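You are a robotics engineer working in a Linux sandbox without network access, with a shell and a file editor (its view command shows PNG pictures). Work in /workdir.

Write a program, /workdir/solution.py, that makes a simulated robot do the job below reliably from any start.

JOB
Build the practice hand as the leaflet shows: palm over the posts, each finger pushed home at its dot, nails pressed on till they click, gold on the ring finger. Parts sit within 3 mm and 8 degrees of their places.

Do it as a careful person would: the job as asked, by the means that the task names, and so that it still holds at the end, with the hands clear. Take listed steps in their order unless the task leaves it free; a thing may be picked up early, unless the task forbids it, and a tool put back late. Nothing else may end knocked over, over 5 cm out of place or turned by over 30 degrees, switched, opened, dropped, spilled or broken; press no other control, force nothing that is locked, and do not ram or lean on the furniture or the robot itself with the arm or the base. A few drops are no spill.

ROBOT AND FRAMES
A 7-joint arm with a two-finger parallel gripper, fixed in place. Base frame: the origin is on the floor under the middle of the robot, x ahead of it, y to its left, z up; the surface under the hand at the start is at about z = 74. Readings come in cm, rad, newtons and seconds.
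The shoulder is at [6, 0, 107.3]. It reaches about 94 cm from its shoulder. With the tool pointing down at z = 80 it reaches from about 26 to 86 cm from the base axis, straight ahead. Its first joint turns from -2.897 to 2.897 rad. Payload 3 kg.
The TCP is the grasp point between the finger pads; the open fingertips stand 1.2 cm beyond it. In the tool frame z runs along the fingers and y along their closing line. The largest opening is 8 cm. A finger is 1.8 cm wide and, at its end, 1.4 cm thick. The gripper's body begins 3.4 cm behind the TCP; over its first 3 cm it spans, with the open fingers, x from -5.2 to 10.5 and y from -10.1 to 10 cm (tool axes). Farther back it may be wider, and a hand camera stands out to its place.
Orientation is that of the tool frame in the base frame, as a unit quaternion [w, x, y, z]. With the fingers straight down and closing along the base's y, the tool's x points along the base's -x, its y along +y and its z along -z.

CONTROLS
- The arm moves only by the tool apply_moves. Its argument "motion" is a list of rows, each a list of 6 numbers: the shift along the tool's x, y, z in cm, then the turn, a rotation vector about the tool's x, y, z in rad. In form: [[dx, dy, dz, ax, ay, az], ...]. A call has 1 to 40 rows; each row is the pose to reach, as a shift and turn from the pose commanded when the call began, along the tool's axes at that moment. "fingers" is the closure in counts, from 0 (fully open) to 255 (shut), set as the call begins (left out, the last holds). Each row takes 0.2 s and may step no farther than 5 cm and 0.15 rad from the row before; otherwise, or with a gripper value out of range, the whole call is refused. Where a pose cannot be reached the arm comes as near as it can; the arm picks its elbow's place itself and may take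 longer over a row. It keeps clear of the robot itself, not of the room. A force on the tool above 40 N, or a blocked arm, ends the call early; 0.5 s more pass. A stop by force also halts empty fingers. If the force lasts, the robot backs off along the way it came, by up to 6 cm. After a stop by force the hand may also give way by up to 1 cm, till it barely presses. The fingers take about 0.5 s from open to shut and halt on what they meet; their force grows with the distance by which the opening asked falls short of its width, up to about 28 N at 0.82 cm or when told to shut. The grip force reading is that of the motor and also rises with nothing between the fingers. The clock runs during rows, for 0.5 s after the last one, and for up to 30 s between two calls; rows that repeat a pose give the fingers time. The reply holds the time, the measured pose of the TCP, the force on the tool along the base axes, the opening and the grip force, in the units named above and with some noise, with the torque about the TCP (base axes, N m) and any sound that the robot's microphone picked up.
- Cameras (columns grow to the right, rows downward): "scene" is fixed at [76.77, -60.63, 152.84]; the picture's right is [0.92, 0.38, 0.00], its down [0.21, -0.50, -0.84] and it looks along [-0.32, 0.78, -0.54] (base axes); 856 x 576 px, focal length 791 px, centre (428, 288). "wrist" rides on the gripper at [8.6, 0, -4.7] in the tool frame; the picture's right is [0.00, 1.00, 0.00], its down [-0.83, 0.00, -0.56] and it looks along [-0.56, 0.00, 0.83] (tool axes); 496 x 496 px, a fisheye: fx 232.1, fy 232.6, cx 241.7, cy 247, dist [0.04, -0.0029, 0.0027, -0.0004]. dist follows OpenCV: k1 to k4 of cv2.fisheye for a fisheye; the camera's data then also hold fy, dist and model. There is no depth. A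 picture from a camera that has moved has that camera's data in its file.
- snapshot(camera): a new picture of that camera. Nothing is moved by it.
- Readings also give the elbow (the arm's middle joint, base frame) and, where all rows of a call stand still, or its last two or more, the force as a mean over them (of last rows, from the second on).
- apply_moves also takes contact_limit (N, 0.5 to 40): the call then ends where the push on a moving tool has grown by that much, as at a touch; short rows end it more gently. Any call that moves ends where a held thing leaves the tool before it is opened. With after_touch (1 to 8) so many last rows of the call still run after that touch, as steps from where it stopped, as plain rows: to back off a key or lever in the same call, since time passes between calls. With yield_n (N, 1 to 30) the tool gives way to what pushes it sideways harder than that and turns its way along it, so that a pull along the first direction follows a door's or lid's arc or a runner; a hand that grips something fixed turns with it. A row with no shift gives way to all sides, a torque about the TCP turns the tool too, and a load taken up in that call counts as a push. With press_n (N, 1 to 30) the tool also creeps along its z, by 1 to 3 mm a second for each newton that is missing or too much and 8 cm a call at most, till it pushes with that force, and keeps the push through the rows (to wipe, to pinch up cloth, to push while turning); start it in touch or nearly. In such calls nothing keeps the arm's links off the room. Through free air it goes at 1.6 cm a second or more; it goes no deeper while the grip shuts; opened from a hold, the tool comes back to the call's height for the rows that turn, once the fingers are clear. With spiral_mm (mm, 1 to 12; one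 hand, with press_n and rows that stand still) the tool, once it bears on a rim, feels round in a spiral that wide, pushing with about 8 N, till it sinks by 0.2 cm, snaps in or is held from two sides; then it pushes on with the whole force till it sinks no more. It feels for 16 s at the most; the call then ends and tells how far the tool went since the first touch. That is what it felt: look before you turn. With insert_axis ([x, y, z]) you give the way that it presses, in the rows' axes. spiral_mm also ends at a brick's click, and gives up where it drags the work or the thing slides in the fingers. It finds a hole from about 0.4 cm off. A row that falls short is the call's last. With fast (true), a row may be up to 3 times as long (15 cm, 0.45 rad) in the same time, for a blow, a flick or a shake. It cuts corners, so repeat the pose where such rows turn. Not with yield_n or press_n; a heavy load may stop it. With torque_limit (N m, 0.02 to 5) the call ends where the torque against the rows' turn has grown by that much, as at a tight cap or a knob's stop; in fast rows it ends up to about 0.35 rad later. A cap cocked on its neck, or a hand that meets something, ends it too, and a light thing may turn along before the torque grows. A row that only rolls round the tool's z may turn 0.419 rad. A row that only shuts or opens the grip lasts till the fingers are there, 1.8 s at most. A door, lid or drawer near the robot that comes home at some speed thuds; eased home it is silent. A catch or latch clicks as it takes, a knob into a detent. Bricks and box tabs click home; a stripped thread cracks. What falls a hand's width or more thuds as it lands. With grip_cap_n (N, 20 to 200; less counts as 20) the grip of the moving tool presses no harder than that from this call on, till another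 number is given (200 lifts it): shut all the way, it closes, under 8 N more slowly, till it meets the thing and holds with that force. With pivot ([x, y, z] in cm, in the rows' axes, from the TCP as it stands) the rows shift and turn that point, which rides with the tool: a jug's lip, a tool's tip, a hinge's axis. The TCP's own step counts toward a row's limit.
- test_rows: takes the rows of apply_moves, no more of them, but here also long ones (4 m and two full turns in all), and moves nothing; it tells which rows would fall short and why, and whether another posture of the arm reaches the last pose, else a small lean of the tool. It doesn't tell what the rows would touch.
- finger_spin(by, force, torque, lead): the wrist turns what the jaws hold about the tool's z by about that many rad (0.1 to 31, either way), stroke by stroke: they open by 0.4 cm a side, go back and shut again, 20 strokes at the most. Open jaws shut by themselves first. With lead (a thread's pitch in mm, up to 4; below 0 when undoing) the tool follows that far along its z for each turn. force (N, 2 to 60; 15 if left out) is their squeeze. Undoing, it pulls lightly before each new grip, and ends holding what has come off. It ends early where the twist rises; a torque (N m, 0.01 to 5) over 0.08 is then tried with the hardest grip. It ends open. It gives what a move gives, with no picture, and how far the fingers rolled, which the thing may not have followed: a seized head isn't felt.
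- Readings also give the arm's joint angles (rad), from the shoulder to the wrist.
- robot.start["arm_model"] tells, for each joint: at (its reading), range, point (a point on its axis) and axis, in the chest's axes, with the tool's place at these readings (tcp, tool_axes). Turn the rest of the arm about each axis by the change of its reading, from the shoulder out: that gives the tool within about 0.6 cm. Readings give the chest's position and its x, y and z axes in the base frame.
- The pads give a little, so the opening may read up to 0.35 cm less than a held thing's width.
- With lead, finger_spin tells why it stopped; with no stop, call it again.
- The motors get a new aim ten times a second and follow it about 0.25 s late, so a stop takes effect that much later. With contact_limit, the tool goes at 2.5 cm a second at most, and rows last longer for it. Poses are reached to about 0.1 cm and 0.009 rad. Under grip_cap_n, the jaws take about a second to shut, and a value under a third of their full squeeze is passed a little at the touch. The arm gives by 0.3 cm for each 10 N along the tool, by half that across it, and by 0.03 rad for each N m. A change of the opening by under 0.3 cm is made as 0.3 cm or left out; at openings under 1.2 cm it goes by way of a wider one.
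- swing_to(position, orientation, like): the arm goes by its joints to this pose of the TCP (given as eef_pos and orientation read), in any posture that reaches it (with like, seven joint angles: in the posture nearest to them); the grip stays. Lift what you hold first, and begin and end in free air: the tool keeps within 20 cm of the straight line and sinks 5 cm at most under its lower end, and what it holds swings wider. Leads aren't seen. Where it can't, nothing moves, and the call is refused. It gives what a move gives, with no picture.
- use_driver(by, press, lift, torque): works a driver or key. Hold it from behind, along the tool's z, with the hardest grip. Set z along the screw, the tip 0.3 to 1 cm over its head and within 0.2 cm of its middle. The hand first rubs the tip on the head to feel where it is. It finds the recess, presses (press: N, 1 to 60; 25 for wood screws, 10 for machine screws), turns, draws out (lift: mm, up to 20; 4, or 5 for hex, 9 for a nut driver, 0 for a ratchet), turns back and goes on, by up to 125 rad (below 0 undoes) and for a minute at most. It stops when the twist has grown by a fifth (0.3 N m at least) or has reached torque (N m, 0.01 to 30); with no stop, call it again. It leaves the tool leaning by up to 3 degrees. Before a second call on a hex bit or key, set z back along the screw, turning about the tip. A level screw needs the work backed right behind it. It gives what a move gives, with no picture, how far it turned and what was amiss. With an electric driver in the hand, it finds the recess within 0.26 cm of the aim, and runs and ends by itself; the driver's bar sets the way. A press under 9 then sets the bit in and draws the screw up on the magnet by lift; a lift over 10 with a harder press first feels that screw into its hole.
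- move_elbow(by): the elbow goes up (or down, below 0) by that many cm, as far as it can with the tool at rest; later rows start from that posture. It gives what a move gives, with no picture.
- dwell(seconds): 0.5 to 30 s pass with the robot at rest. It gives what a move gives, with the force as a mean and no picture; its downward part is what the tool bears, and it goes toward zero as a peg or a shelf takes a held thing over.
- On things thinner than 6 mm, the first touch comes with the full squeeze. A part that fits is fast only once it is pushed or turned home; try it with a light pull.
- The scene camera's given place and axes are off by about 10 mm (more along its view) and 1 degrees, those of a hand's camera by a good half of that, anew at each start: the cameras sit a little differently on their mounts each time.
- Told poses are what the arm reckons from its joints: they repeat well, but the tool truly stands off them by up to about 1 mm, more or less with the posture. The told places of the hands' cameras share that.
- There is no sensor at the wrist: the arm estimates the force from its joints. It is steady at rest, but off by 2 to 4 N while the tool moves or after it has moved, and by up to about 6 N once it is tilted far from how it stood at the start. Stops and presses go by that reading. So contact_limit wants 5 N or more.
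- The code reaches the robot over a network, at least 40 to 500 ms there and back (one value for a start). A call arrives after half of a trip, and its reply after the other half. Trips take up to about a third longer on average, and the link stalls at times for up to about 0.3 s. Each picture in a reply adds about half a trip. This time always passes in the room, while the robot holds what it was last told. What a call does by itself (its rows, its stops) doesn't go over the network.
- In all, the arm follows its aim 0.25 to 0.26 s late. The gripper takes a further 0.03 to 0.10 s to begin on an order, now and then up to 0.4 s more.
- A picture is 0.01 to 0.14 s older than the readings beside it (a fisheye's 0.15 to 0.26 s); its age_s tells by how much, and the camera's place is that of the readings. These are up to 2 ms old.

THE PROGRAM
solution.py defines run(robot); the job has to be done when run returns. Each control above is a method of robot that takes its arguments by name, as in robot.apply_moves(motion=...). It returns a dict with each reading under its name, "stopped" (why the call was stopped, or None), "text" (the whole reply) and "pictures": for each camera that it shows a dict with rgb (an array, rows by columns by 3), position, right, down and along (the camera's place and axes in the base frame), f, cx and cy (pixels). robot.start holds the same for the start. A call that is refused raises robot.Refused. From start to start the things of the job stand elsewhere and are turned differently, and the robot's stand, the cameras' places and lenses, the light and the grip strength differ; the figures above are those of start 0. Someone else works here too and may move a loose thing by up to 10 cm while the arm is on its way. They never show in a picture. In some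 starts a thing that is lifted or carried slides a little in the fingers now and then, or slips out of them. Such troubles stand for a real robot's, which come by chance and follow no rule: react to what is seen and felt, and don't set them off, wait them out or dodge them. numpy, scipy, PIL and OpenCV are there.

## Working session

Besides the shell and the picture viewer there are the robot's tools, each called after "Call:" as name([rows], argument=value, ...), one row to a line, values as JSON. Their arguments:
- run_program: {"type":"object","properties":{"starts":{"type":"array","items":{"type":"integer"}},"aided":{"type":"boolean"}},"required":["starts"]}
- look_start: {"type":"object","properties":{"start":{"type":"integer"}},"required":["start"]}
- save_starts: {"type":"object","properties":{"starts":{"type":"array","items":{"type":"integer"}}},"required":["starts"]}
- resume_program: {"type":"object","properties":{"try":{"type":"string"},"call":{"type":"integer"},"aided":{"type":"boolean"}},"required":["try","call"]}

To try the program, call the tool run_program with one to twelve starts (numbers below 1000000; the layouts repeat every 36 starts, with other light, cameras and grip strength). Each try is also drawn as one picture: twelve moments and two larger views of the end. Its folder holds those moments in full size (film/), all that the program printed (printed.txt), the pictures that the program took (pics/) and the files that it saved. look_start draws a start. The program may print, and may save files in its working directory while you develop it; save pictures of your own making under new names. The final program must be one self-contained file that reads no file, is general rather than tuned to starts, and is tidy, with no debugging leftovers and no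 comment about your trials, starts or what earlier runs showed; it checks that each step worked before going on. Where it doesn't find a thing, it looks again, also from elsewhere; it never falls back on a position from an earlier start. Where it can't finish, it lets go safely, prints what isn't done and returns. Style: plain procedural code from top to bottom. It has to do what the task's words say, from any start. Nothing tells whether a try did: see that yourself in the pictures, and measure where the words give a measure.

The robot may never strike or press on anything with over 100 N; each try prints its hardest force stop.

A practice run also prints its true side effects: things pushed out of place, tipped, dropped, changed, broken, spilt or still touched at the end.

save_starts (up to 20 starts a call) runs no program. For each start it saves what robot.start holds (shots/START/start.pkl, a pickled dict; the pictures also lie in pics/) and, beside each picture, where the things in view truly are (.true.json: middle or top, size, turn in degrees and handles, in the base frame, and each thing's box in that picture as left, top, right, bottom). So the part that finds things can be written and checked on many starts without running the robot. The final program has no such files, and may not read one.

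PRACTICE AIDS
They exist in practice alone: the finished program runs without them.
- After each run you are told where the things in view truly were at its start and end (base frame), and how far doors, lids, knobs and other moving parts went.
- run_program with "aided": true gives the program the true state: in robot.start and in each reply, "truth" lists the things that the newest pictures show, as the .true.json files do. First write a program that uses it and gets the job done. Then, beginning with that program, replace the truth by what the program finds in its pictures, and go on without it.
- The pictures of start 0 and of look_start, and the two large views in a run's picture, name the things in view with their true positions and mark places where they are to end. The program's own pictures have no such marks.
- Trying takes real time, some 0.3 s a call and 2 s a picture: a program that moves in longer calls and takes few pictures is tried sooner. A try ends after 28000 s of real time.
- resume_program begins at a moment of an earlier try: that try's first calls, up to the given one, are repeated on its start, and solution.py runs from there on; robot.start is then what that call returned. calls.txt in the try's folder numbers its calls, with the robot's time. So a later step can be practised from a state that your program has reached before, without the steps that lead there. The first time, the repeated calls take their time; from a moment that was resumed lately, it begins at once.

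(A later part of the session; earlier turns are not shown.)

```bash
cd /workdir && cat src/p7_steps.py src/dev.py
```

```text
# ---------------------------------------------------------------- the steps; each gives True once it sees its work done

def locate_posts(bot):
    """Where the palm belongs, from three views of the posts."""
    model = posts_model()
    for _ in range(2):
        guess = bot['stand'] @ frame(*POSTS_ON_STAND)
        views = []
        for x, y in ((-1, -5), (-1, 5), (-2, 0)):
            travel(bot, guess @ tool_at((x, y, 7), 0), fingers=0)
            views.append(look(bot))
        pose, score = find(bot, views[0], model, guess, 2.5, 0.12)
        pose, share, _ = measure(bot, views, model, pose, LYING, (8, 5, 3, 2))
        print('posts', round(score, 2), round(share, 2), pp(pose), versus('stand', pose @ inv(frame(*POSTS_ON_STAND))))  #D
        if score > 0.25 and share > 0.5:
            bot['stand'] = pose @ inv(frame(*POSTS_ON_STAND))
            return pose
        find_stand(bot)
    raise Trouble('the posts are not to be found')


def mount_palm(bot):
    palm = locate(bot, 'palm')
    stand, score = find(bot, bot['views']['palm'][0], stand_model(), bot['stand'], 2, 0.15, 0.25)
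    along, across, above, turn = offset(palm, stand @ frame(*POSTS_ON_STAND))
    print('   stand by palm', round(score, 2), pp(inv(bot['stand']) @ stand))  #D
    if score > 0.35 and np.hypot(along, across) < 2.2 and abs(above) < 0.25 and abs(turn) < 0.15 and tilt_of(palm) < 0.04:
        return True
    posts = locate_posts(bot)
    grip, target = plan(bot, 'palm', [posts, posts @ frame(-9.0)])
    held = pick(bot, 'palm', grip)
    if target is not posts:
        put(bot, 'palm', held, target, palm)
        return False
    carry(bot, 'palm', held, raised(posts, POST_HEIGHT + 1.0))
    for x, y in ((0, 0), (0, 0), (0.25, 0), (-0.25, 0), (0, 0.25), (0, -0.25)):
        held = palm_in_hand(bot, look(bot), held)
        place = posts @ frame(x, y)
        go(bot, raised(place, POST_HEIGHT + 0.4) @ inv(held), step=0.5)
        if nudge(bot, raised(place, 1.0) @ inv(held), 8, 0.15) < 0.4 and set_down(bot, 'palm', held, place):
            return False
        go(bot, raised(place, POST_HEIGHT + 1.0) @ inv(held), step=0.5)
    put(bot, 'palm', held, palm)
    raise Trouble('the palm does not go over the posts')


def shift_hand(bot, palm):
    """Notes a new pose of the palm, and takes all that is on the stand to have moved along."""
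    motion = palm @ inv(bot['parts']['palm'])
    bot['parts'].update({name: motion @ pose for name, pose in bot['parts'].items() if on_stand(bot, pose[:3, 3])}, palm=palm)


def follow_hand(bot):
    """Finds the palm anew, and with it the stand."""
    known = bot['parts']['palm']
    try:
        palm = levelled(locate(bot, 'palm'))
    finally:
        bot['parts']['palm'] = known
    shift_hand(bot, palm)
    bot['stand'] = at_height(palm, TABLE + STAND_SIZE[2]) @ inv(frame(*POSTS_ON_STAND))


def see_palm(bot, views):
    """Measures the palm on its posts again. Tells whether it is still about where it was."""
    pose, score = find(bot, views[0], palm_model(), bot['parts']['palm'], 1.5, 0.1)
    pose, share, _ = measure(bot, views, palm_model(), pose, LEVEL)
    print('   hand', round(score, 2), round(share, 2), pp(pose), versus('palm', pose))  #D
    if score < 0.2 or share < 0.5:
        return False
    shift_hand(bot, pose)
    return True


def survey_hand(bot, name, guess):
    """Measures the palm, and a finger that should be near a pose in the palm's frame. Tells whether it is there."""
    for _ in range(2):
        palm = bot['parts']['palm']
        middle = apply(palm @ guess, (-0.35 * FINGERS[name]['length'], 0, 1.5))
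        views = [look_at(bot, middle, 12, 0.15, roll, yaw_of(palm @ seat_of(name))) for roll in (-0.25, 0.25)]
        if see_palm(bot, views):
            break
        follow_hand(bot)
    pose, score = max((find(bot, view, finger_model(name), bot['parts']['palm'] @ guess, 2.0, 0.3) for view in views),
                      key=lambda found: found[1])
    pose, share, _ = measure(bot, views, finger_model(name), pose, LEVEL)
    print('   finger', name, round(score, 2), round(share, 2), pp(inv(bot['parts']['palm'] @ seat_of(name)) @ pose))  #D
    if score < 0.3 or share < 0.5:
        return False
    bot['parts'][name], bot['views'][name], bot['upset'][name] = pose, views, False
    return True


def is_home(bot, name):
    along, across, above, turn = offset(bot['parts'][name], bot['parts']['palm'] @ seat_of(name))
    return abs(along) < 0.13 and abs(across) < 0.2 and abs(above) < 0.25 and abs(turn) < 0.075


def before_peg(bot, name):
    """Whether a finger lies lined up in front of its peg, or part of the way on it."""
    along, across, above, turn = offset(bot['parts'][name], bot['parts']['palm'] @ seat_of(name))
    return -4.5 < along < 0.4 and abs(across) < 0.8 and abs(above) < 0.3 and abs(turn) < 0.2


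def push_home(bot, name):
    """Takes a finger near its tip, where the jaws clear its neighbours, and slides it onto its peg."""
    seat = bot['parts']['palm'] @ seat_of(name)
    along = offset(bot['parts'][name], seat)[0]
    held = pick(bot, name, Grip(tips_at((0.9 - FINGERS[name]['length'], 0, 0.25), 0), FINGERS[name]['width'] + 0.6))
    seat = at_height(seat, (bot['tool'] @ held)[2, 3])
    if along < -PEG_LENGTH - 0.1:
        go(bot, seat @ frame(-PEG_LENGTH - 0.4, 0, 0.03) @ inv(held), step=0.4)
    short = nudge(bot, seat @ frame(0.15, 0, 0.03) @ inv(held), 6, 0.1)
    print('   pushed', name, round(short, 2), pp(inv(seat) @ bot['tool'] @ held), bot['reply']['force'])  #D
    if short > 0.6:
        go(bot, seat @ frame(-PEG_LENGTH - 1.0, 0, 0.03) @ inv(held), step=0.3)
    bot['parts'][name] = levelled(bot['tool'] @ held)
    bot['aim'] = bot['tool']
    let_go(bot, 0.5)


def bring_to_peg(bot, name):
    """Lays a finger in front of its peg, or onto the stand if it has to be gripped anew for that."""
    origin = bot['parts'][name]
    targets = [bot['parts']['palm'] @ seat_of(name) @ frame(-PEG_LENGTH - 1.5),
               bot['stand'] @ frame(-2.5, -8.5), bot['stand'] @ frame(-2.5, -9.5, 0, -0.4)]
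    grip, target = plan(bot, name, targets)
    if not put(bot, name, pick(bot, name, grip), target, origin):
        follow_hand(bot)


def mount_finger(bot, name):
    lined_up = name in bot['parts'] and before_peg(bot, name)
    if not (lined_up and survey_hand(bot, name, inv(bot['parts']['palm']) @ bot['parts'][name]) and before_peg(bot, name)):
        locate(bot, name)
    if bot['upset'][name]:
        follow_hand(bot)
        roll_over(bot, name)
    elif not before_peg(bot, name):
        bring_to_peg(bot, name)
    elif lined_up and is_home(bot, name):
        return True
    elif lined_up:
        push_home(bot, name)
    return False


def bed_on_hand(bot, name):
    """Where a nail belongs when its finger is home and straight."""
    finger = NAILS[name]
    return at_height(bot['parts']['palm'] @ seat_of(finger), bot['parts'][finger][2, 3]) @ bed_of(finger)


def nail_on(bot, name):
    """Measures a nail on its fingertip. Tells whether it is there."""
    model = model_of(name)
    for _ in range(2):
        bed = bed_on_hand(bot, name)
        views = [look_at(bot, apply(bed, (0.4, 0, 0.2)), 11, 0.15, roll, yaw_of(bed)) for roll in (-0.3, 0.3)]
        if see_palm(bot, views):
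            break
        follow_hand(bot)
    pose, score = find(bot, views[0], model, bed, 0.8, 0.6)
    pose, share, _ = measure(bot, views, model, pose, LEVEL)
    print('   nail on', name, round(score, 2), round(share, 2), pp(inv(bed_on_hand(bot, name)) @ pose))  #D
    if score < 0.3 or share < 0.5 or pin_shows(bot, views, name, pose):
        return False
    bot['parts'][name], bot['views'][name], bot['upset'][name] = pose, views, False
    return True


def twist_on_finger(bot, name):
    """By how much a nail is turned on its finger, which may itself be swung a little on its peg."""
    _, across, _, turn = offset(bot['parts'][name], bed_on_hand(bot, name))
    return turn - across / bed_of(NAILS[name])[0, 3]


def straighten(bot, name, clicked):
    """Takes a nail on its fingertip and brings it, and the finger with it, into line. A clicked nail no longer turns."""
    turn = twist_on_finger(bot, name)
    held = pick(bot, name, Grip(tips_at((-0.2, 0, -0.1), 0), 2.2 + abs(turn), turn=0.0 if clicked else -turn))
    bed = at_height(bed_on_hand(bot, name), (bot['tool'] @ held)[2, 3])
    nudge(bot, bed @ frame(yaw=turn if clicked else 0.0) @ inv(held), 8, 0.1)
    let_go(bot, 0.6)


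def press(bot, name):
    """Presses a nail that sits in its hole with the shut jaws until it clicks."""
    over = at_height(levelled(bot['parts'][name]), bed_on_hand(bot, name)[2, 3])
    over = over @ tips_at((-0.1, 0, NAIL_SECTIONS[4][2]), 0)
    travel(bot, raised(over, 1.5), fingers=255)
    go(bot, raised(over, 0.55), step=0.4)
    feel(bot, raised(over, -1.6), 33)
    go(bot, raised(bot['aim'], 1.0), step=0.3)
    go(bot, raised(over, 2.5), step=0.5)


def hover_over_hole(bot, name, held):
    """Carries a nail over the hole of its finger. Gives its place there as seen from close by, and that view."""
    finger = NAILS[name]
    hole = dict(centre=(0, 0, 0), patches=[dict(kind='hole', points=circle(0, 0, 0, 0.19), whole=True)])
    for _ in range(2):
        bed = at_height(frame(*(bot['parts'][finger] @ bed_of(finger))[:3, 3], yaw_of(bed_on_hand(bot, name))),
                        bed_on_hand(bot, name)[2, 3])
        heading = yaw_of(bed @ inv(held))
        carry(bot, name, held, frame(1.5 * np.cos(heading), 1.5 * np.sin(heading), 2.8) @ bed)
        view = dict(look(bot), opening=2 * NAIL_SECTIONS[4][1])
        seen, share, _ = measure(bot, [view], hole, bed, (1, 1, 0, 0, 0, 0))
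        print('   hole', round(share, 2), pp(inv(bed) @ seen))  #D
        if share > 0.5 and norm(seen[:2, 3] - bed[:2, 3]) < 0.35:
            return frame(*0.5 * (seen[:3, 3] - bed[:3, 3])) @ bed, view
        survey_hand(bot, finger, seat_of(finger))
    return bed, view


def seat_pin(bot, held, bed):
    """Lowers a nail till its pin is in the hole, trying around the aim if it meets the rim. Tells whether it got in."""
    rings = [(radius * np.cos(angle), radius * np.sin(angle)) for radius, count in ((0.14, 6), (0.27, 10))
             for angle in 2 * np.pi * np.arange(count) / count]
    go(bot, raised(bed, 2.0) @ inv(held), step=0.8)
    rim = 0.0
    for x, y in [(0, 0)] + rings + [(0, 0)]:
        place = bed @ frame(x, y) @ inv(held)
        go(bot, raised(place, PIN_LENGTH + 0.5), step=0.3)
        sink_true(bot, raised(place, PIN_LENGTH + 0.1))
        feel(bot, place, 5)
        height = bot['tool'][2, 3] - place[2, 3]
        print('   pin', round(x, 2), round(y, 2), pp(inv(bed) @ bot['tool'] @ held))  #D
        if height < max(0.28, rim - 0.33):
            return True
        rim = max(rim, height)
        go(bot, raised(place, PIN_LENGTH + 0.5), step=0.3)
    return False


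def fasten_nail(bot, name):
    """Straightens or presses a nail that sits in its hole. Tells whether neither is needed any more."""
    along, across, above, _ = offset(bot['parts'][name], bed_on_hand(bot, name))
    attempts, clicked = bot['attempts'], bot['clicks'] > bot['clicks_before'][name]
    crooked = along < -0.17 or abs(across) > 0.15 or (abs(twist_on_finger(bot, name)) > 0.06 and not clicked)
    if crooked and attempts['straighten', name, clicked] < 3:
        attempts['straighten', name, clicked] += 1
        straighten(bot, name, clicked)
    elif clicked or (attempts['press', name] >= 2 and above < NAIL_PROUD):
        return True
    else:
        attempts['press', name] += 1
        press(bot, name)
    return False


def mount_nail(bot, name):
    if name in bot['parts'] and norm(offset(bot['parts'][name], bed_on_hand(bot, name))[:2]) < 1.0 and nail_on(bot, name):
        return fasten_nail(bot, name)
    strayed = name in bot['parts'] and on_stand(bot, bot['parts'][name][:3, 3])
    if not strayed and not mount_finger(bot, NAILS[name]):
        return False
    tilt = tilt_of(locate(bot, name))
    if strayed or bot['upset'][name] or tilt > (0.1 if bot['blocked'] else 0.45):
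        set_nail_right(bot, name)
        return False
    grip, _ = plan(bot, name, [bed_on_hand(bot, name)])
    if hemmed_in(bot, name, grip):
        to_bench(bot, name)
        return False
    held = pick(bot, name, grip)
    if not 0.9 < bot['reply']['width'] < 1.38 + abs(grip.turn):
        bot['blocked'].append(bot['tool'])
        raise Trouble('the %s sits badly in the jaws' % name)
    bot['clicks_before'][name] = bot['clicks']
    go(bot, raised(bot['aim'], PIN_LENGTH + 0.3), step=0.3)
    bed, view = hover_over_hole(bot, name, held)
    held = nail_in_hand(bot, view, name, held, tilt > 0.1)
    if not seat_pin(bot, held, bed):
        put(bot, name, held, at_height(frame(*bot['bench'][:3, 3], yaw_of(bed)), TABLE + BOARD + PIN_LENGTH))
        raise Trouble('the pin of the %s does not find its hole' % name)
    bot['parts'][name] = at_height(bed_on_hand(bot, name), (bot['tool'] @ held)[2, 3])
    across = offset(bot['parts'][name], bed)[1]
    go(bot, frame(*across * bed[:3, 1]) @ bot['tool'], step=0.1)
    let_go(bot, 0.6)
    return False


def take_stock(bot):
    """Finds the small parts roughly. The farthest red nail goes to the little finger, whose grip suits a long reach."""
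    search(bot, list(NAILS))
    if not all(name in bot['parts'] for name in NAILS):
        raise Trouble('some nails are not to be found')
    reds = [name for name in NAILS if name.startswith('red')]
    bot['parts'].update(zip(reds, sorted((bot['parts'][name] for name in reds), key=lambda pose: norm(pose[:2, 3] - bot['shoulder'][:2]))))
    bot['holders'] = [apply(bot['parts'][name], (-0.6, 0, 0)) + 0.6 * bot['stand'][:3, 0] for name in NAILS]
    bot['bench'] = find_bench(bot)
    search(bot, list(FINGERS), apply(bot['stand'], (0, 32, 0)))


def run(robot):
    robot = Spy(robot)  #D
    bot = connect(robot)
    steps = [('the palm', mount_palm, ())]
    steps += [('the %s finger' % name, mount_finger, (name,)) for name in FINGERS]
    steps += [('the nail of the %s finger' % finger, mount_nail, (name,)) for name, finger in NAILS.items()]
    steps += [('the last check of the %s finger' % finger, mount_nail, (name,)) for name, finger in NAILS.items()]
    try:
        insist(bot, find_stand, tries=2)
        insist(bot, calibrate, tries=3)
        insist(bot, take_stock, tries=2)
        while steps:
            print('=====', steps[0][0], robot.n, bot['reply']['time'])  #D
            keep(bot, robot.n)  #D
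            insist(bot, steps[0][1], *steps[0][2], tries=24)
            steps.pop(0)
    except Trouble as trouble:
        print('Stopped because %s. Not done: %s.' % (trouble, ', '.join(step[0] for step in steps)))
    else:
        print('The hand is built.')
    move(bot, at_height(bot['aim'], TABLE + 20), fingers=0)
    summary(robot, bot)  #D
# ---- dev helpers
import pickle, time
np.set_printoptions(precision=3,suppress=True,linewidth=200)
TR={}
def upd(r):
    for t in r.get('truth') or []:
        TR[t['name'].replace('practice ','').replace(' finger','') if 'nail' not in t['name'] else 'nail%.0f_%.0f'%tuple(t['centre'][:2])]=t
def tpose(name):
    t=TR[name]; F=frame(*t['centre'][:2],t['foot_top_z'][0],np.radians(t['yaw']+90))
    if name=='palm': return F@frame(4.75,1.2)
    if name=='stand': return F@frame(z=1.3)
    if name in FINGERS: return F@frame(FINGERS[name]['length']/2)
    return F@frame(.6,0,.5)
def versus(name,pose):
    if name in NAILS:
        ks=[k for k in TR if k.startswith('nail')]
        if not ks: return ''
        name=min(ks,key=lambda k:norm(np.array(TR[k]['centre'])-pose[:3,3]))
    return 'err '+pp(inv(tpose(name))@pose) if name in TR else ''
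def pp(T):
    lean=np.degrees(untwist(inv(levelled(T))@T@(TOOL_DOWN if T[2,2]<0 else np.eye(4)))[3:5])
    return '(%.2f %.2f %.2f | %.1f%s)'%(*T[:3,3],np.degrees(yaw_of(T)),' lean %.1f %.1f'%tuple(lean) if norm(lean)>.05 else '')
class Spy:
    def __init__(s,robot): STARTED.add('Spy'); s.r=robot; s.start=robot.start; s.Refused=robot.Refused; s.n=0; s.pics=0; s.events=[]; s.t0=time.time(); upd(robot.start)
    def __getattr__(s,k):
        f=getattr(s.r,k)
        def g(**kw):
            r=f(**kw); s.n+=1; upd(r); s.pics+=k=='snapshot'; s.t=r.get('time')
            if k=='apply_moves' and (r['stopped'] or 'heard' in r):
                print('      #%d'%s.n,{a:b for a,b in kw.items() if a!='motion'},r['eef_pos'],'F',r['force'],'w',r['width'],str(r['stopped']).replace('stopped in ','').replace('the force on the tool ','')[:40],r.get('heard',''))
            return r
        return g
def keep(bot,n):
    pickle.dump({k:v for k,v in bot.items() if k not in('robot','views')},open('state_%d.pkl'%n,'wb'))
def summary(robot,bot=None):
    if bot and 'stand' in bot and TR:
        TR.clear(); look_at(bot,bot['stand'][:3,3],24)
        if 'palm' in TR and 'stand' in TR:
            st,pm=tpose('stand'),tpose('palm'); nom=st@frame(*POSTS_ON_STAND)
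            print('TRUE palm',pp(inv(nom)@pm))
            for f in FINGERS:
                b=nom@seat_of(f)@bed_of(f); ks=[k for k in TR if k.startswith('nail')]
                if f in TR and ks:
                    k=min(ks,key=lambda k:norm(np.array(TR[k]['centre'])-b[:3,3]))
                    print('TRUE',f,pp(inv(nom@seat_of(f)@frame(-FINGERS[f]['length']/2))@tpose(f)@frame(-FINGERS[f]['length']/2)),'nail',pp(inv(b)@tpose(k)))
    print('calls',robot.n,'pics',robot.pics,'sim',robot.t,'real',round(time.time()-robot.t0))
def resumed(robot,state):
    robot=Spy(robot); bot=pickle.load(open(state,'rb')); bot['robot']=robot; bot['views']={}
    take_readings(bot,robot.start); bot['aim']=bot['tool']
    for k,v in dict(upset={},blocked=[],attempts=Counter(),holding=None,clicks_before=Counter()).items(): bot.setdefault(k,v)
    if 'bench' not in bot:
        import glob; f=sorted(glob.glob(state.rsplit('_',1)[0]+'_*.pkl'),key=lambda f:int(f.split('_')[-1][:-4]))[0]; b0=pickle.load(open(f,'rb'))
        bot['holders']=b0['holders']=[apply(b0['parts'][name], (-0.6, 0, 0)) + 0.6 * b0['stand'][:3, 0] for name in NAILS]; bot['bench']=find_bench(b0)
    return robot,bot
import builtins
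LOG=[None]
def print(*a,**k):
    if LOG[0] is None and 'Spy' in STARTED: LOG[0]=open('log.txt','w',buffering=1)
    if LOG[0]: builtins.print(*a,**k,file=LOG[0])
    if not LOG[0] or str(a[0]).startswith(('Stopped','The hand','calls','!')): builtins.print(*a,**k)
STARTED=set()

def all_steps():
    steps = [('the palm', mount_palm, ())]
    steps += [('the %s finger' % name, mount_finger, (name,)) for name in FINGERS]
    steps += [('the nail of the %s finger' % finger, mount_nail, (name,)) for name, finger in NAILS.items()]
    return steps + [('the last check of the %s finger' % finger, mount_nail, (name,)) for name, finger in NAILS.items()]
def go_on(robot,bot,steps,tries=24):
    try:
        for s in steps:
            print('=====', s[0], robot.n, bot['reply']['time']); keep(bot,robot.n)
            insist(bot,s[1],*s[2],tries=tries)
    except Trouble as t: print('Stopped',t)
    summary(robot,bot)
```

```bash
cd /workdir && cat src/p3_vision.py
```

```text
# ---------------------------------------------------------------- cameras

def told_pose(picture):
    left, _, right = np.linalg.svd(np.c_[picture['right'], picture['down'], picture['along']])
    pose = frame(*picture['position'])
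    pose[:3, :3] = left @ right
    return pose


def make_view(picture, tool, gains):
    """A picture, smoothed and white-balanced, with its lens and the pose of the tool."""
    image = cv2.GaussianBlur(np.asarray(picture['rgb'], np.float32), (0, 0), 0.6) * np.float32(gains)
    lens = {key: picture[key] for key in ('f', 'fy', 'cx', 'cy', 'dist')}
    return dict(image=image, lens=lens, tool=tool)


def look(bot):
    picture = bot['robot'].snapshot(camera='wrist')['pictures']['wrist']
    view = make_view(picture, told_pose(picture) @ inv(bot['told_mount']), bot['gains'])
    view['opening'] = bot['reply']['width']
    return view


def camera_of(bot, view):
    return view['tool'] @ bot['mount']


def project(lens, points):
    """Pixels of points that are given in the camera's frame."""
    x, y, z = points[..., 0], points[..., 1], points[..., 2]
    radius = np.hypot(x, y) + 1e-9
    angle = np.arctan2(radius, z)
    scale = angle * np.polyval(np.r_[lens['dist'][::-1], 1.0], np.minimum(angle, 1.5) ** 2) / radius
    return np.stack([lens['cx'] + lens['f'] * scale * x, lens['cy'] + lens['fy'] * scale * y], -1)


def in_sight(bot, view, points):
    """Which points (in the camera's frame) are in the picture and not behind the gripper."""
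    pixels = project(view['lens'], points)
    rows, columns = view['image'].shape[:2]
    seen = (pixels[..., 0] > 3) & (pixels[..., 0] < columns - 4) & (pixels[..., 1] > 3) & (pixels[..., 1] < rows - 4)
    seen &= points[..., 2] > np.cos(1.04) * norm(points, axis=-1)
    eye = bot['mount'][:3, 3]
    ray = points @ bot['mount'][:3, :3].T
    forward = np.maximum(-ray[..., 0], 1e-6)
    beyond = forward > eye[0] - 1.0
    height = eye[2] + ray[..., 2] * (eye[0] - 1.0) / forward
    side = np.abs(eye[1] + ray[..., 1] * np.minimum((eye[0] + 1.0) / forward, 1.0))
    jaw = beyond & (height < FINGERTIP + 0.3) & (side > view['opening'] / 2 - 0.15)
    body = beyond & (ray[..., 2] < 0.3 * forward)
    return seen & ~jaw & ~body


def sample(image, pixels, method=cv2.INTER_LINEAR):
    return cv2.remap(image, pixels.astype(np.float32), None, method)


def top_view(bot, view, plane, half, cell, allowed=None):
    """The picture laid on a square of a frame's xy plane, and which of its cells are seen and allowed."""
    steps = cell * np.arange(-round(half / cell), round(half / cell) + 1)
    x, y = np.meshgrid(steps, steps)
    cells = apply(plane, np.stack([x, y, 0 * x], -1))
    points = apply(inv(camera_of(bot, view)), cells)
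    seen = in_sight(bot, view, points)
    if allowed:
        seen[seen] = allowed(cells[seen])
    return sample(view['image'], project(view['lens'], points)), seen


# ---------------------------------------------------------------- colours

def chroma(colours):
    """Log red/green and log green/blue, which shade leaves alone."""
    logs = np.log(np.maximum(colours, 0) + 12)
    return logs[..., 0] - logs[..., 1], logs[..., 1] - logs[..., 2]


def ramp(values, low, high):
    return np.clip((values - low) / (high - low), 0, 1)


def contrast(colours, kind):
    """A measure that is higher inside a patch of this kind than around it."""
    if kind in FINGERS:
        hue = np.radians(FINGERS[kind]['hue'])
        red, yellow = chroma(colours)
        return float(np.cos(hue)) * red + float(np.sin(hue)) * yellow
    if kind == 'brass':
        red, yellow = chroma(colours)
        return 0.3 * red + yellow
    weights = {'hole': (-0.4, -0.4, -0.2), 'white': (0.2, 0.3, 0.5), 'red': (1.0, -1.2, 0.0),
               'gold': (0.3, 0.9, -1.5), 'skin': (1.0, 0.2, -1.0)}[kind]
    return colours @ np.float32(weights) / 100


def spot(values, radius):
    """The mean over a disc less the mean over a ring around it; the radius is in cells."""
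    size = int(np.ceil(1.7 * radius))
    distance = np.hypot(*np.mgrid[-size:size + 1, -size:size + 1]) / radius
    disc, ring = distance < 0.9, (distance > 1.1) & (distance <= 1.7)
    return cv2.filter2D(values, -1, np.float32(disc / disc.sum() - ring / ring.sum()))


def closed(values, radius):
    """Fills the dips that a disc of this radius, in cells, does not fit into."""
    return cv2.morphologyEx(values, cv2.MORPH_CLOSE, cv2.getStructuringElement(cv2.MORPH_ELLIPSE, (2 * round(radius) + 1,) * 2))


def likeness(colours, kind, cell):
    """How much each cell of a top view looks like this kind of thing, from 0 to 1."""
    red, yellow = chroma(colours)
    light = colours.mean(-1)
    if kind in FINGERS:
        red, yellow = spot(red, 0.32 / cell), spot(yellow, 0.32 / cell)
        off = wrap(np.arctan2(yellow, red) - np.radians(FINGERS[kind]['hue']))
        return ramp(np.hypot(red, yellow), 0.06, 0.3) * ramp(np.abs(off), 0.55, 0.3)
    if kind == 'hole':
        filled = closed(colours, 0.4 / cell)
        depth = np.log((filled.mean(-1) + 12) / (light + 12))
        return cv2.dilate(ramp(depth, 0.2, 0.5) * likeness(filled, 'skin', cell), np.ones((3, 3)))
    if kind == 'skin':
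        warmth = np.minimum(red, yellow) / (1 - 0.45 * ramp(light, 120, 200))
        skin = ramp(warmth, 0.05, 0.12) * ramp(np.maximum(red, yellow), 0.7, 0.55) * ramp(light, 30, 55)
        glare = closed(skin, 0.7 / cell) * ramp(light, 160, 200)
        return np.maximum(skin, glare)
    if kind == 'white':
        return ramp(light, 60, 130) * ramp(red, 0.2, 0.12)
    if kind == 'stand':
        return ramp(red - yellow, 0.06, 0.2) * ramp(light, 130, 90) * ramp(red, 0.55, 0.4)
    if kind == 'brass':
        return ramp(yellow, 0.05, 0.45) * ramp(red, 0.0, 0.15)
    if kind == 'red':
        return ramp(red, 0.55, 0.9) * ramp(yellow, 0.35, 0.15)
    return ramp(yellow - red, 0.15, 0.35) * ramp(yellow, 0.25, 0.5) * ramp(red, 0.5, 0.35) * ramp(red, -0.02, 0.06) * ramp(light, 35, 55)


# ---------------------------------------------------------------- finding things roughly

def spread(kind, weight, points):
    """Probes for one kind of colour; a negative weight asks for its absence."""
    return [(kind, x, y, weight / len(points)) for x, y in points]


def lattice(xs, ys):
    return [(x, y) for x in xs for y in ys]


def find(bot, view, model, guess, within, turn=np.pi, cell=0.1, allowed=None):
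    """Looks for a level thing within a distance and an angle of a guess. Gives its pose and a score up to 1.

    The model's groups of probes must all agree. Only cells that suit its very first probe are tried.
    """
    first, x0, y0, _ = model['probes'][0][0]
    anchor = frame(x0, y0, model['centre'][2])
    plane = levelled(guess) @ anchor
    extent = max(np.hypot(x - x0, y - y0) for group in model['probes'] for _, x, y, _ in group)
    margin, size = int(extent / cell) + 2, int(round(within / cell))
    colours, seen = top_view(bot, view, plane, (size + margin) * cell, cell, allowed)
    maps = {kind: cv2.GaussianBlur(np.float32(likeness(colours, kind, cell) * seen), (0, 0), 1.0)
            for kind in {probe[0] for group in model['probes'] for probe in group}}
    rows, columns = np.nonzero(maps[first][margin:-margin, margin:-margin] > 0.15)
    rows, columns = rows[:, None], columns[:, None]
    yaws = np.linspace(-turn, turn, 2 * int(turn * extent / (2.5 * cell)) + 3)
    cos, sin = np.cos(yaws), np.sin(yaws)
    scores = np.ones((len(rows), len(yaws)), np.float32)
    for group in model['probes']:
        total = sum(np.float32(weight) * maps[kind][rows + margin + np.rint(((x - x0) * sin + (y - y0) * cos) / cell).astype(int),
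                                                    columns + margin + np.rint(((x - x0) * cos - (y - y0) * sin) / cell).astype(int)]
                    for kind, x, y, weight in group)
        scores *= np.maximum(total, 0) / sum(max(probe[3], 0) for probe in group)
    xs, ys, yaws = np.broadcast_arrays((columns - size) * cell, (rows - size) * cell, yaws)
    good = scores > 0.1
    if not good.any():
        return guess, 0.0
    xs, ys, yaws, scores = xs[good], ys[good], yaws[good], scores[good]
    best = np.argmax(scores)
    turns = wrap(yaws - yaws[best])
    weights = ramp(scores / scores[best], 0.9, 1) * (np.hypot(xs - xs[best], ys - ys[best]) < 6 * cell) * (np.abs(turns) < 0.4)
    x, y, more = (np.average(values, weights=weights) for values in (xs, ys, turns))
    return plane @ frame(x, y, 0, yaws[best] + more) @ inv(anchor), float(scores[best])


# ---------------------------------------------------------------- measuring things by their outlines

def outline(points, spacing):
    """Evenly spaced points on the outline of a convex cloud, seen from the origin, and steps along it."""
    ahead = points.mean(0) / norm(points.mean(0))
    across = np.cross([0.0, 1.0, 0.0], ahead)
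    flat = np.c_[points @ across, points @ np.cross(ahead, across)] / (norm(across) * points @ ahead)[:, None]
    first = cv2.convexHull(np.float32(100 * flat), returnPoints=False)[:, 0]
    second = np.roll(first, -1)
    lengths = np.r_[0, np.cumsum(norm(flat[second] - flat[first], axis=1))]
    count = max(12, int(lengths[-1] / spacing))
    places = (np.arange(count) + 0.5) * lengths[-1] / count
    side = np.searchsorted(lengths, places) - 1
    steps = points[second[side]] - points[first[side]]
    return points[first[side]] + steps * ((places - lengths[side]) / np.diff(lengths)[side])[:, None], steps


def trace(bot, view, pose, patch, reach):
    """Searches the picture across the outline of a patch for its edge, up to reach pixels either way."""
    to_camera = inv(camera_of(bot, view)) @ pose
    cloud = apply(to_camera, patch['points'])
    if cloud[:, 2].min() < 1.0:
        return None
    points, steps = outline(cloud, 1.6 / view['lens']['f'])
    pixels = project(view['lens'], points)
    tangents = project(view['lens'], points + 0.01 * steps) - pixels
    normals = np.c_[tangents[:, 1], -tangents[:, 0]] / (norm(tangents, axis=1, keepdims=True) + 1e-12)
    normals *= np.sign(np.sum(normals * (pixels - pixels.mean(0))))
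    own = apply(inv(to_camera), points)
    usable = in_sight(bot, view, points)
    if patch.get('whole') and usable.mean() < 0.9:
        return None
    if 'keep' in patch:
        usable &= patch['keep'](own, inv(to_camera)[:3, 3])
    if usable.sum() < 6:
        return None
    own, pixels, normals = own[usable], pixels[usable], normals[usable]
    offsets = np.arange(-reach - 1.5, reach + 1.6, 0.25)
    colours = sample(view['image'], pixels[:, None] + normals[:, None] * offsets[:, None], cv2.INTER_CUBIC)
    fall = -4 * gaussian_filter1d(contrast(colours, patch['kind']), 2.5, axis=1, order=1, mode='nearest')
    peak = np.argmax(fall[:, 5:-5], axis=1) + 5
    before, top, after = (fall[np.arange(len(peak)), peak + shift] for shift in (-1, 0, 1))
    offset = offsets[peak] + 0.25 * np.clip(0.5 * (before - after) / np.minimum(before - 2 * top + after, -1e-9), -1, 1)
    sharp = (top >= before) & (top >= after) & (top > max(0.3 * np.percentile(top, 75), 0.015))
    return dict(view=view, patch=patch, points=own[sharp], normals=normals[sharp], sought=len(own),
                edges=(pixels + normals * offset[:, None])[sharp])


def misfit(edge, to_camera):
    """How far the model's outline lies outside the traced edge, in pixels."""
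    gaps = np.sum((project(edge['view']['lens'], apply(to_camera, edge['points'])) - edge['edges']) * edge['normals'], 1)
    return gaps - gaps.mean() if edge['patch'].get('whole') and len(gaps) else gaps


def solve(residuals, play, softness):
    """Robust Gauss-Newton from zero; play holds each parameter's likely size, 0 for a fixed one."""
    play = np.asarray(play, float)
    free = np.flatnonzero(play)
    values = np.zeros(len(play))
    for _ in range(5):
        errors = residuals(values)
        slopes = np.stack([(residuals(values + 1e-4 * np.eye(len(play))[k]) - errors) / 1e-4 for k in free], 1)
        weighted = slopes.T / (1 + (errors / softness) ** 2)
        stiffness = 1 / play[free] ** 2
        values[free] -= np.linalg.solve(weighted @ slopes + np.diag(stiffness), weighted @ errors + stiffness * values[free])
    return values


def measure(bot, views, model, pose, play, reaches=(4, 2.5, 1.5)):
    """Fits a model's outlines to the views. Gives the pose, the share of outline found, and the edges."""
    centre = frame(*model['centre'])
    for reach in reaches:
        edges = [trace(bot, view, pose, patch, reach) for view in views for patch in model['patches']]
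        edges = [edge for edge in edges if edge]
        if sum(len(edge['points']) for edge in edges) < 12:
            return pose, 0.0, []
        cameras = [inv(camera_of(bot, edge['view'])) for edge in edges]

        def residuals(values):
            moved = pose @ centre @ twist(values) @ inv(centre)
            return np.concatenate([misfit(edge, camera @ moved) for edge, camera in zip(edges, cameras)])

        pose = pose @ centre @ twist(solve(residuals, play, max(0.5, reach / 3))) @ inv(centre)
    found = sum(np.sum(np.abs(misfit(edge, camera @ pose)) < 1.0) for edge, camera in zip(edges, cameras))
    return pose, found / sum(edge['sought'] for edge in edges), edges


LYING = (1, 1, 0, 0, 0, 0.2)                 # the play of a thing on a known surface
LEVEL = (1, 1, 0.5, 0, 0, 0.2)               # ... of a level thing at any height
LOOSE = (1, 1, 0.5, 0.2, 0.2, 0.2)
SLIDING = (1, 0, 0.5, 0, 0.2, 0)             # ... of a thing between the pads


# ---------------------------------------------------------------- what the things look like

def circle(x, y, z, radius):
    angles = np.linspace(0, 2 * np.pi, 24, endpoint=False)
    return np.c_[x + radius * np.cos(angles), y + radius * np.sin(angles), z + 0 * angles]


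def dot_patch(name, x, y, z):
    dome = [circle(x, y, z + 0.1 * np.sin(angle), 0.32 * np.cos(angle)) for angle in (0, 0.5, 0.9, 1.3)]
    return dict(kind=name, points=np.concatenate(dome), whole=True)


def cuff_edges(points, eye):
    """The edges of the cuff's top that stand against the background, short of its corners."""
    half = np.array(CUFF[:2]) / 2
    near_edge = np.abs(points[:, :2]) > half - 0.25
    side_hidden = np.sign(points[:, :2]) * eye[:2] < half
    return np.any(near_edge & side_hidden & (np.abs(points[:, :2]) > half - 1e-3), axis=1) & ~np.all(near_edge, axis=1)


def palm_model():
    dots = [dot_patch(name, *finger['knuckle']) for name, finger in FINGERS.items()]
    top = np.array([(x * CUFF[0] / 2, y * CUFF[1] / 2, CUFF[2]) for x, y in lattice((-1, 1), (-1, 1))])
    probes = [spread('skin', 1, [(-6.6, 0), (-5.6, -3.6)] + lattice((-8.2, -5), (-2, 0, 2)))
              + spread('white', 1, lattice((-2, 0, 2), (-1.6, 1.6)))
              + spread('skin', -1, lattice((-2, 0, 2), (-1.6, 1.6)) + [(-12.3, 0), (-8.8, -5.4), (-6, 5), (-3, -5.5)]),
              [('skin', -6.6, 0, 1.0)] + [(name, *finger['knuckle'][:2], 1.0) for name, finger in FINGERS.items()]]
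    return dict(centre=(-5, 0, 2.1), probes=probes, patches=dots + [dict(kind='white', points=top, keep=cuff_edges)])


def held_palm_model():
    """The palm as it hangs in the jaws, where the holes in its cuff show dark."""
    holes = [dict(kind='hole', points=circle(x, 0, CUFF[2], 0.44), whole=True) for x in (-POST_PITCH / 2, POST_PITCH / 2)]
    return dict(centre=(-1.2, 0, 1.8), patches=palm_model()['patches'] + holes)


def finger_model(name):
    length = FINGERS[name]['length']
    along = np.linspace(-1.7, 1.7 - length, 4)
    probes = [[(name, -DOT_INSET, 0, 1.0)], [('hole', HOLE_INSET - length, 0, 1.0), ('skin', -length / 2, 0, 0.4)],
              spread('skin', 1, lattice(along, (-0.25, 0.25)) + [(0.4 - length, 0)])
              + spread('skin', -0.5, lattice(along, (-1.7, 1.7)) + [(-length - 1.2, 0)])]
    hole = dict(kind='hole', points=circle(HOLE_INSET - length, 0, HOLE_HEIGHT, 0.19), whole=True)
    return dict(centre=(-length / 2, 0, 1.4), probes=probes, patches=[dot_patch(name, -DOT_INSET, 0, DOT_HEIGHT), hole])


def rolled_finger_model(name):
    """A finger on its side or its back, of which only the shape shows."""
    length = FINGERS[name]['length']
    along = np.linspace(-0.7, 0.7 - length, 6)
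    probes = (spread('skin', 1, [(-length / 2, 0)] + lattice(along, (-0.35, 0.35)))
              + spread('skin', -0.7, lattice(along, (-1.4, 1.4))) + spread('skin', -0.3, [(0.7, 0), (-0.7 - length, 0)]))
    return dict(centre=(-length / 2, 0, 0.8), probes=[probes])


def nail_model(colour):
    arch = np.linspace(0, np.pi, 11)
    shell = [np.c_[x + 0 * arch, half * np.cos(arch), 0.02 + (top - 0.02) * np.sin(arch)] for x, half, top in NAIL_SECTIONS]
    rim = [[(x, 0.9 * half, -0.06), (x, -0.9 * half, -0.06)] for x, half, _ in NAIL_SECTIONS]
    inside = [(x, side * (half - 0.15)) for x, half, _ in NAIL_SECTIONS[2:9] for side in (-1, 1)] + [(0.55, 0), (-1.75, 0)]
    outside = [(x, side * (half + 0.25)) for x, half, _ in NAIL_SECTIONS[1:10] for side in (-1, 1)] + [(1.05, 0), (-2.25, 0)]
    return dict(centre=(-0.6, 0, 0.2), probes=[spread(colour, 1, [(-0.6, 0)] + inside) + spread(colour, -1, outside)],
                patches=[dict(kind=colour, points=np.concatenate(shell + rim))])


def rolled_nail_model(colour):
    """A nail on its edge, of which only a sliver shows."""
    around = lattice((-1.3, -0.6, 0.1), (-0.9, 0.9)) + [(-2.2, 0), (1.0, 0)]
    probes = [spread(colour, 1, lattice(xs, [0])) for xs in ((-0.6, -0.85, -0.35), (-1.2, -1.45), (0.0, 0.25))]
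    return dict(centre=(-0.6, 0, 0.2), probes=[probes[0] + spread(colour, -1, around)] + probes[1:])


def posts_model():
    """The two posts, in the frame that the palm will have on them."""
    places = (-POST_PITCH / 2, POST_PITCH / 2)
    patches = [dict(kind='brass', points=np.concatenate([circle(x, 0, 0.15, 0.36), circle(x, 0, POST_HEIGHT - 0.45, 0.36),
                                                         circle(x, 0, POST_HEIGHT - 0.1, 0.25)])) for x in places]
    probes = [spread('brass', 1, [(x + shift, 0) for shift in (0, -0.5, 0.5)]) + spread('brass', -0.5, [(x, -1.0), (x, 1.0)])
              for x in places]
    return dict(centre=(0, 0, POST_HEIGHT / 2), probes=probes, patches=patches)


def stand_model():
    x, y = STAND_SIZE[0] / 2, STAND_SIZE[1] / 2
    spots = np.linspace(-0.8, 0.8, 5)

    def rim(out):
        return lattice((-x - out, x + out), y * spots) + lattice(x * spots, (-y - out, y + out))

    probes = [spread('stand', 0.5, [(-6.0, -9.0)] + rim(-5)) + spread('stand', 1, rim(-0.8)) + spread('stand', -1, rim(1.2))]
    return dict(centre=(0, 0, 0), probes=probes)


def model_of(name):
    if name == 'palm':
        return palm_model()
    return finger_model(name) if name in FINGERS else nail_model(name.split()[0])


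def rolled_model_of(name):
    return rolled_finger_model(name) if name in FINGERS else rolled_nail_model(name.split()[0])


def seat_of(name):
    """Where a finger belongs, in the palm's frame."""
    finger = FINGERS[name]
    return frame(*finger['knuckle'][:2], 0, np.radians(finger['angle'])) @ frame(-KNUCKLE_INSET)


def bed_of(name):
    """Where a nail belongs, in its finger's frame."""
    return frame(HOLE_INSET - FINGERS[name]['length'], 0, HOLE_HEIGHT)
```

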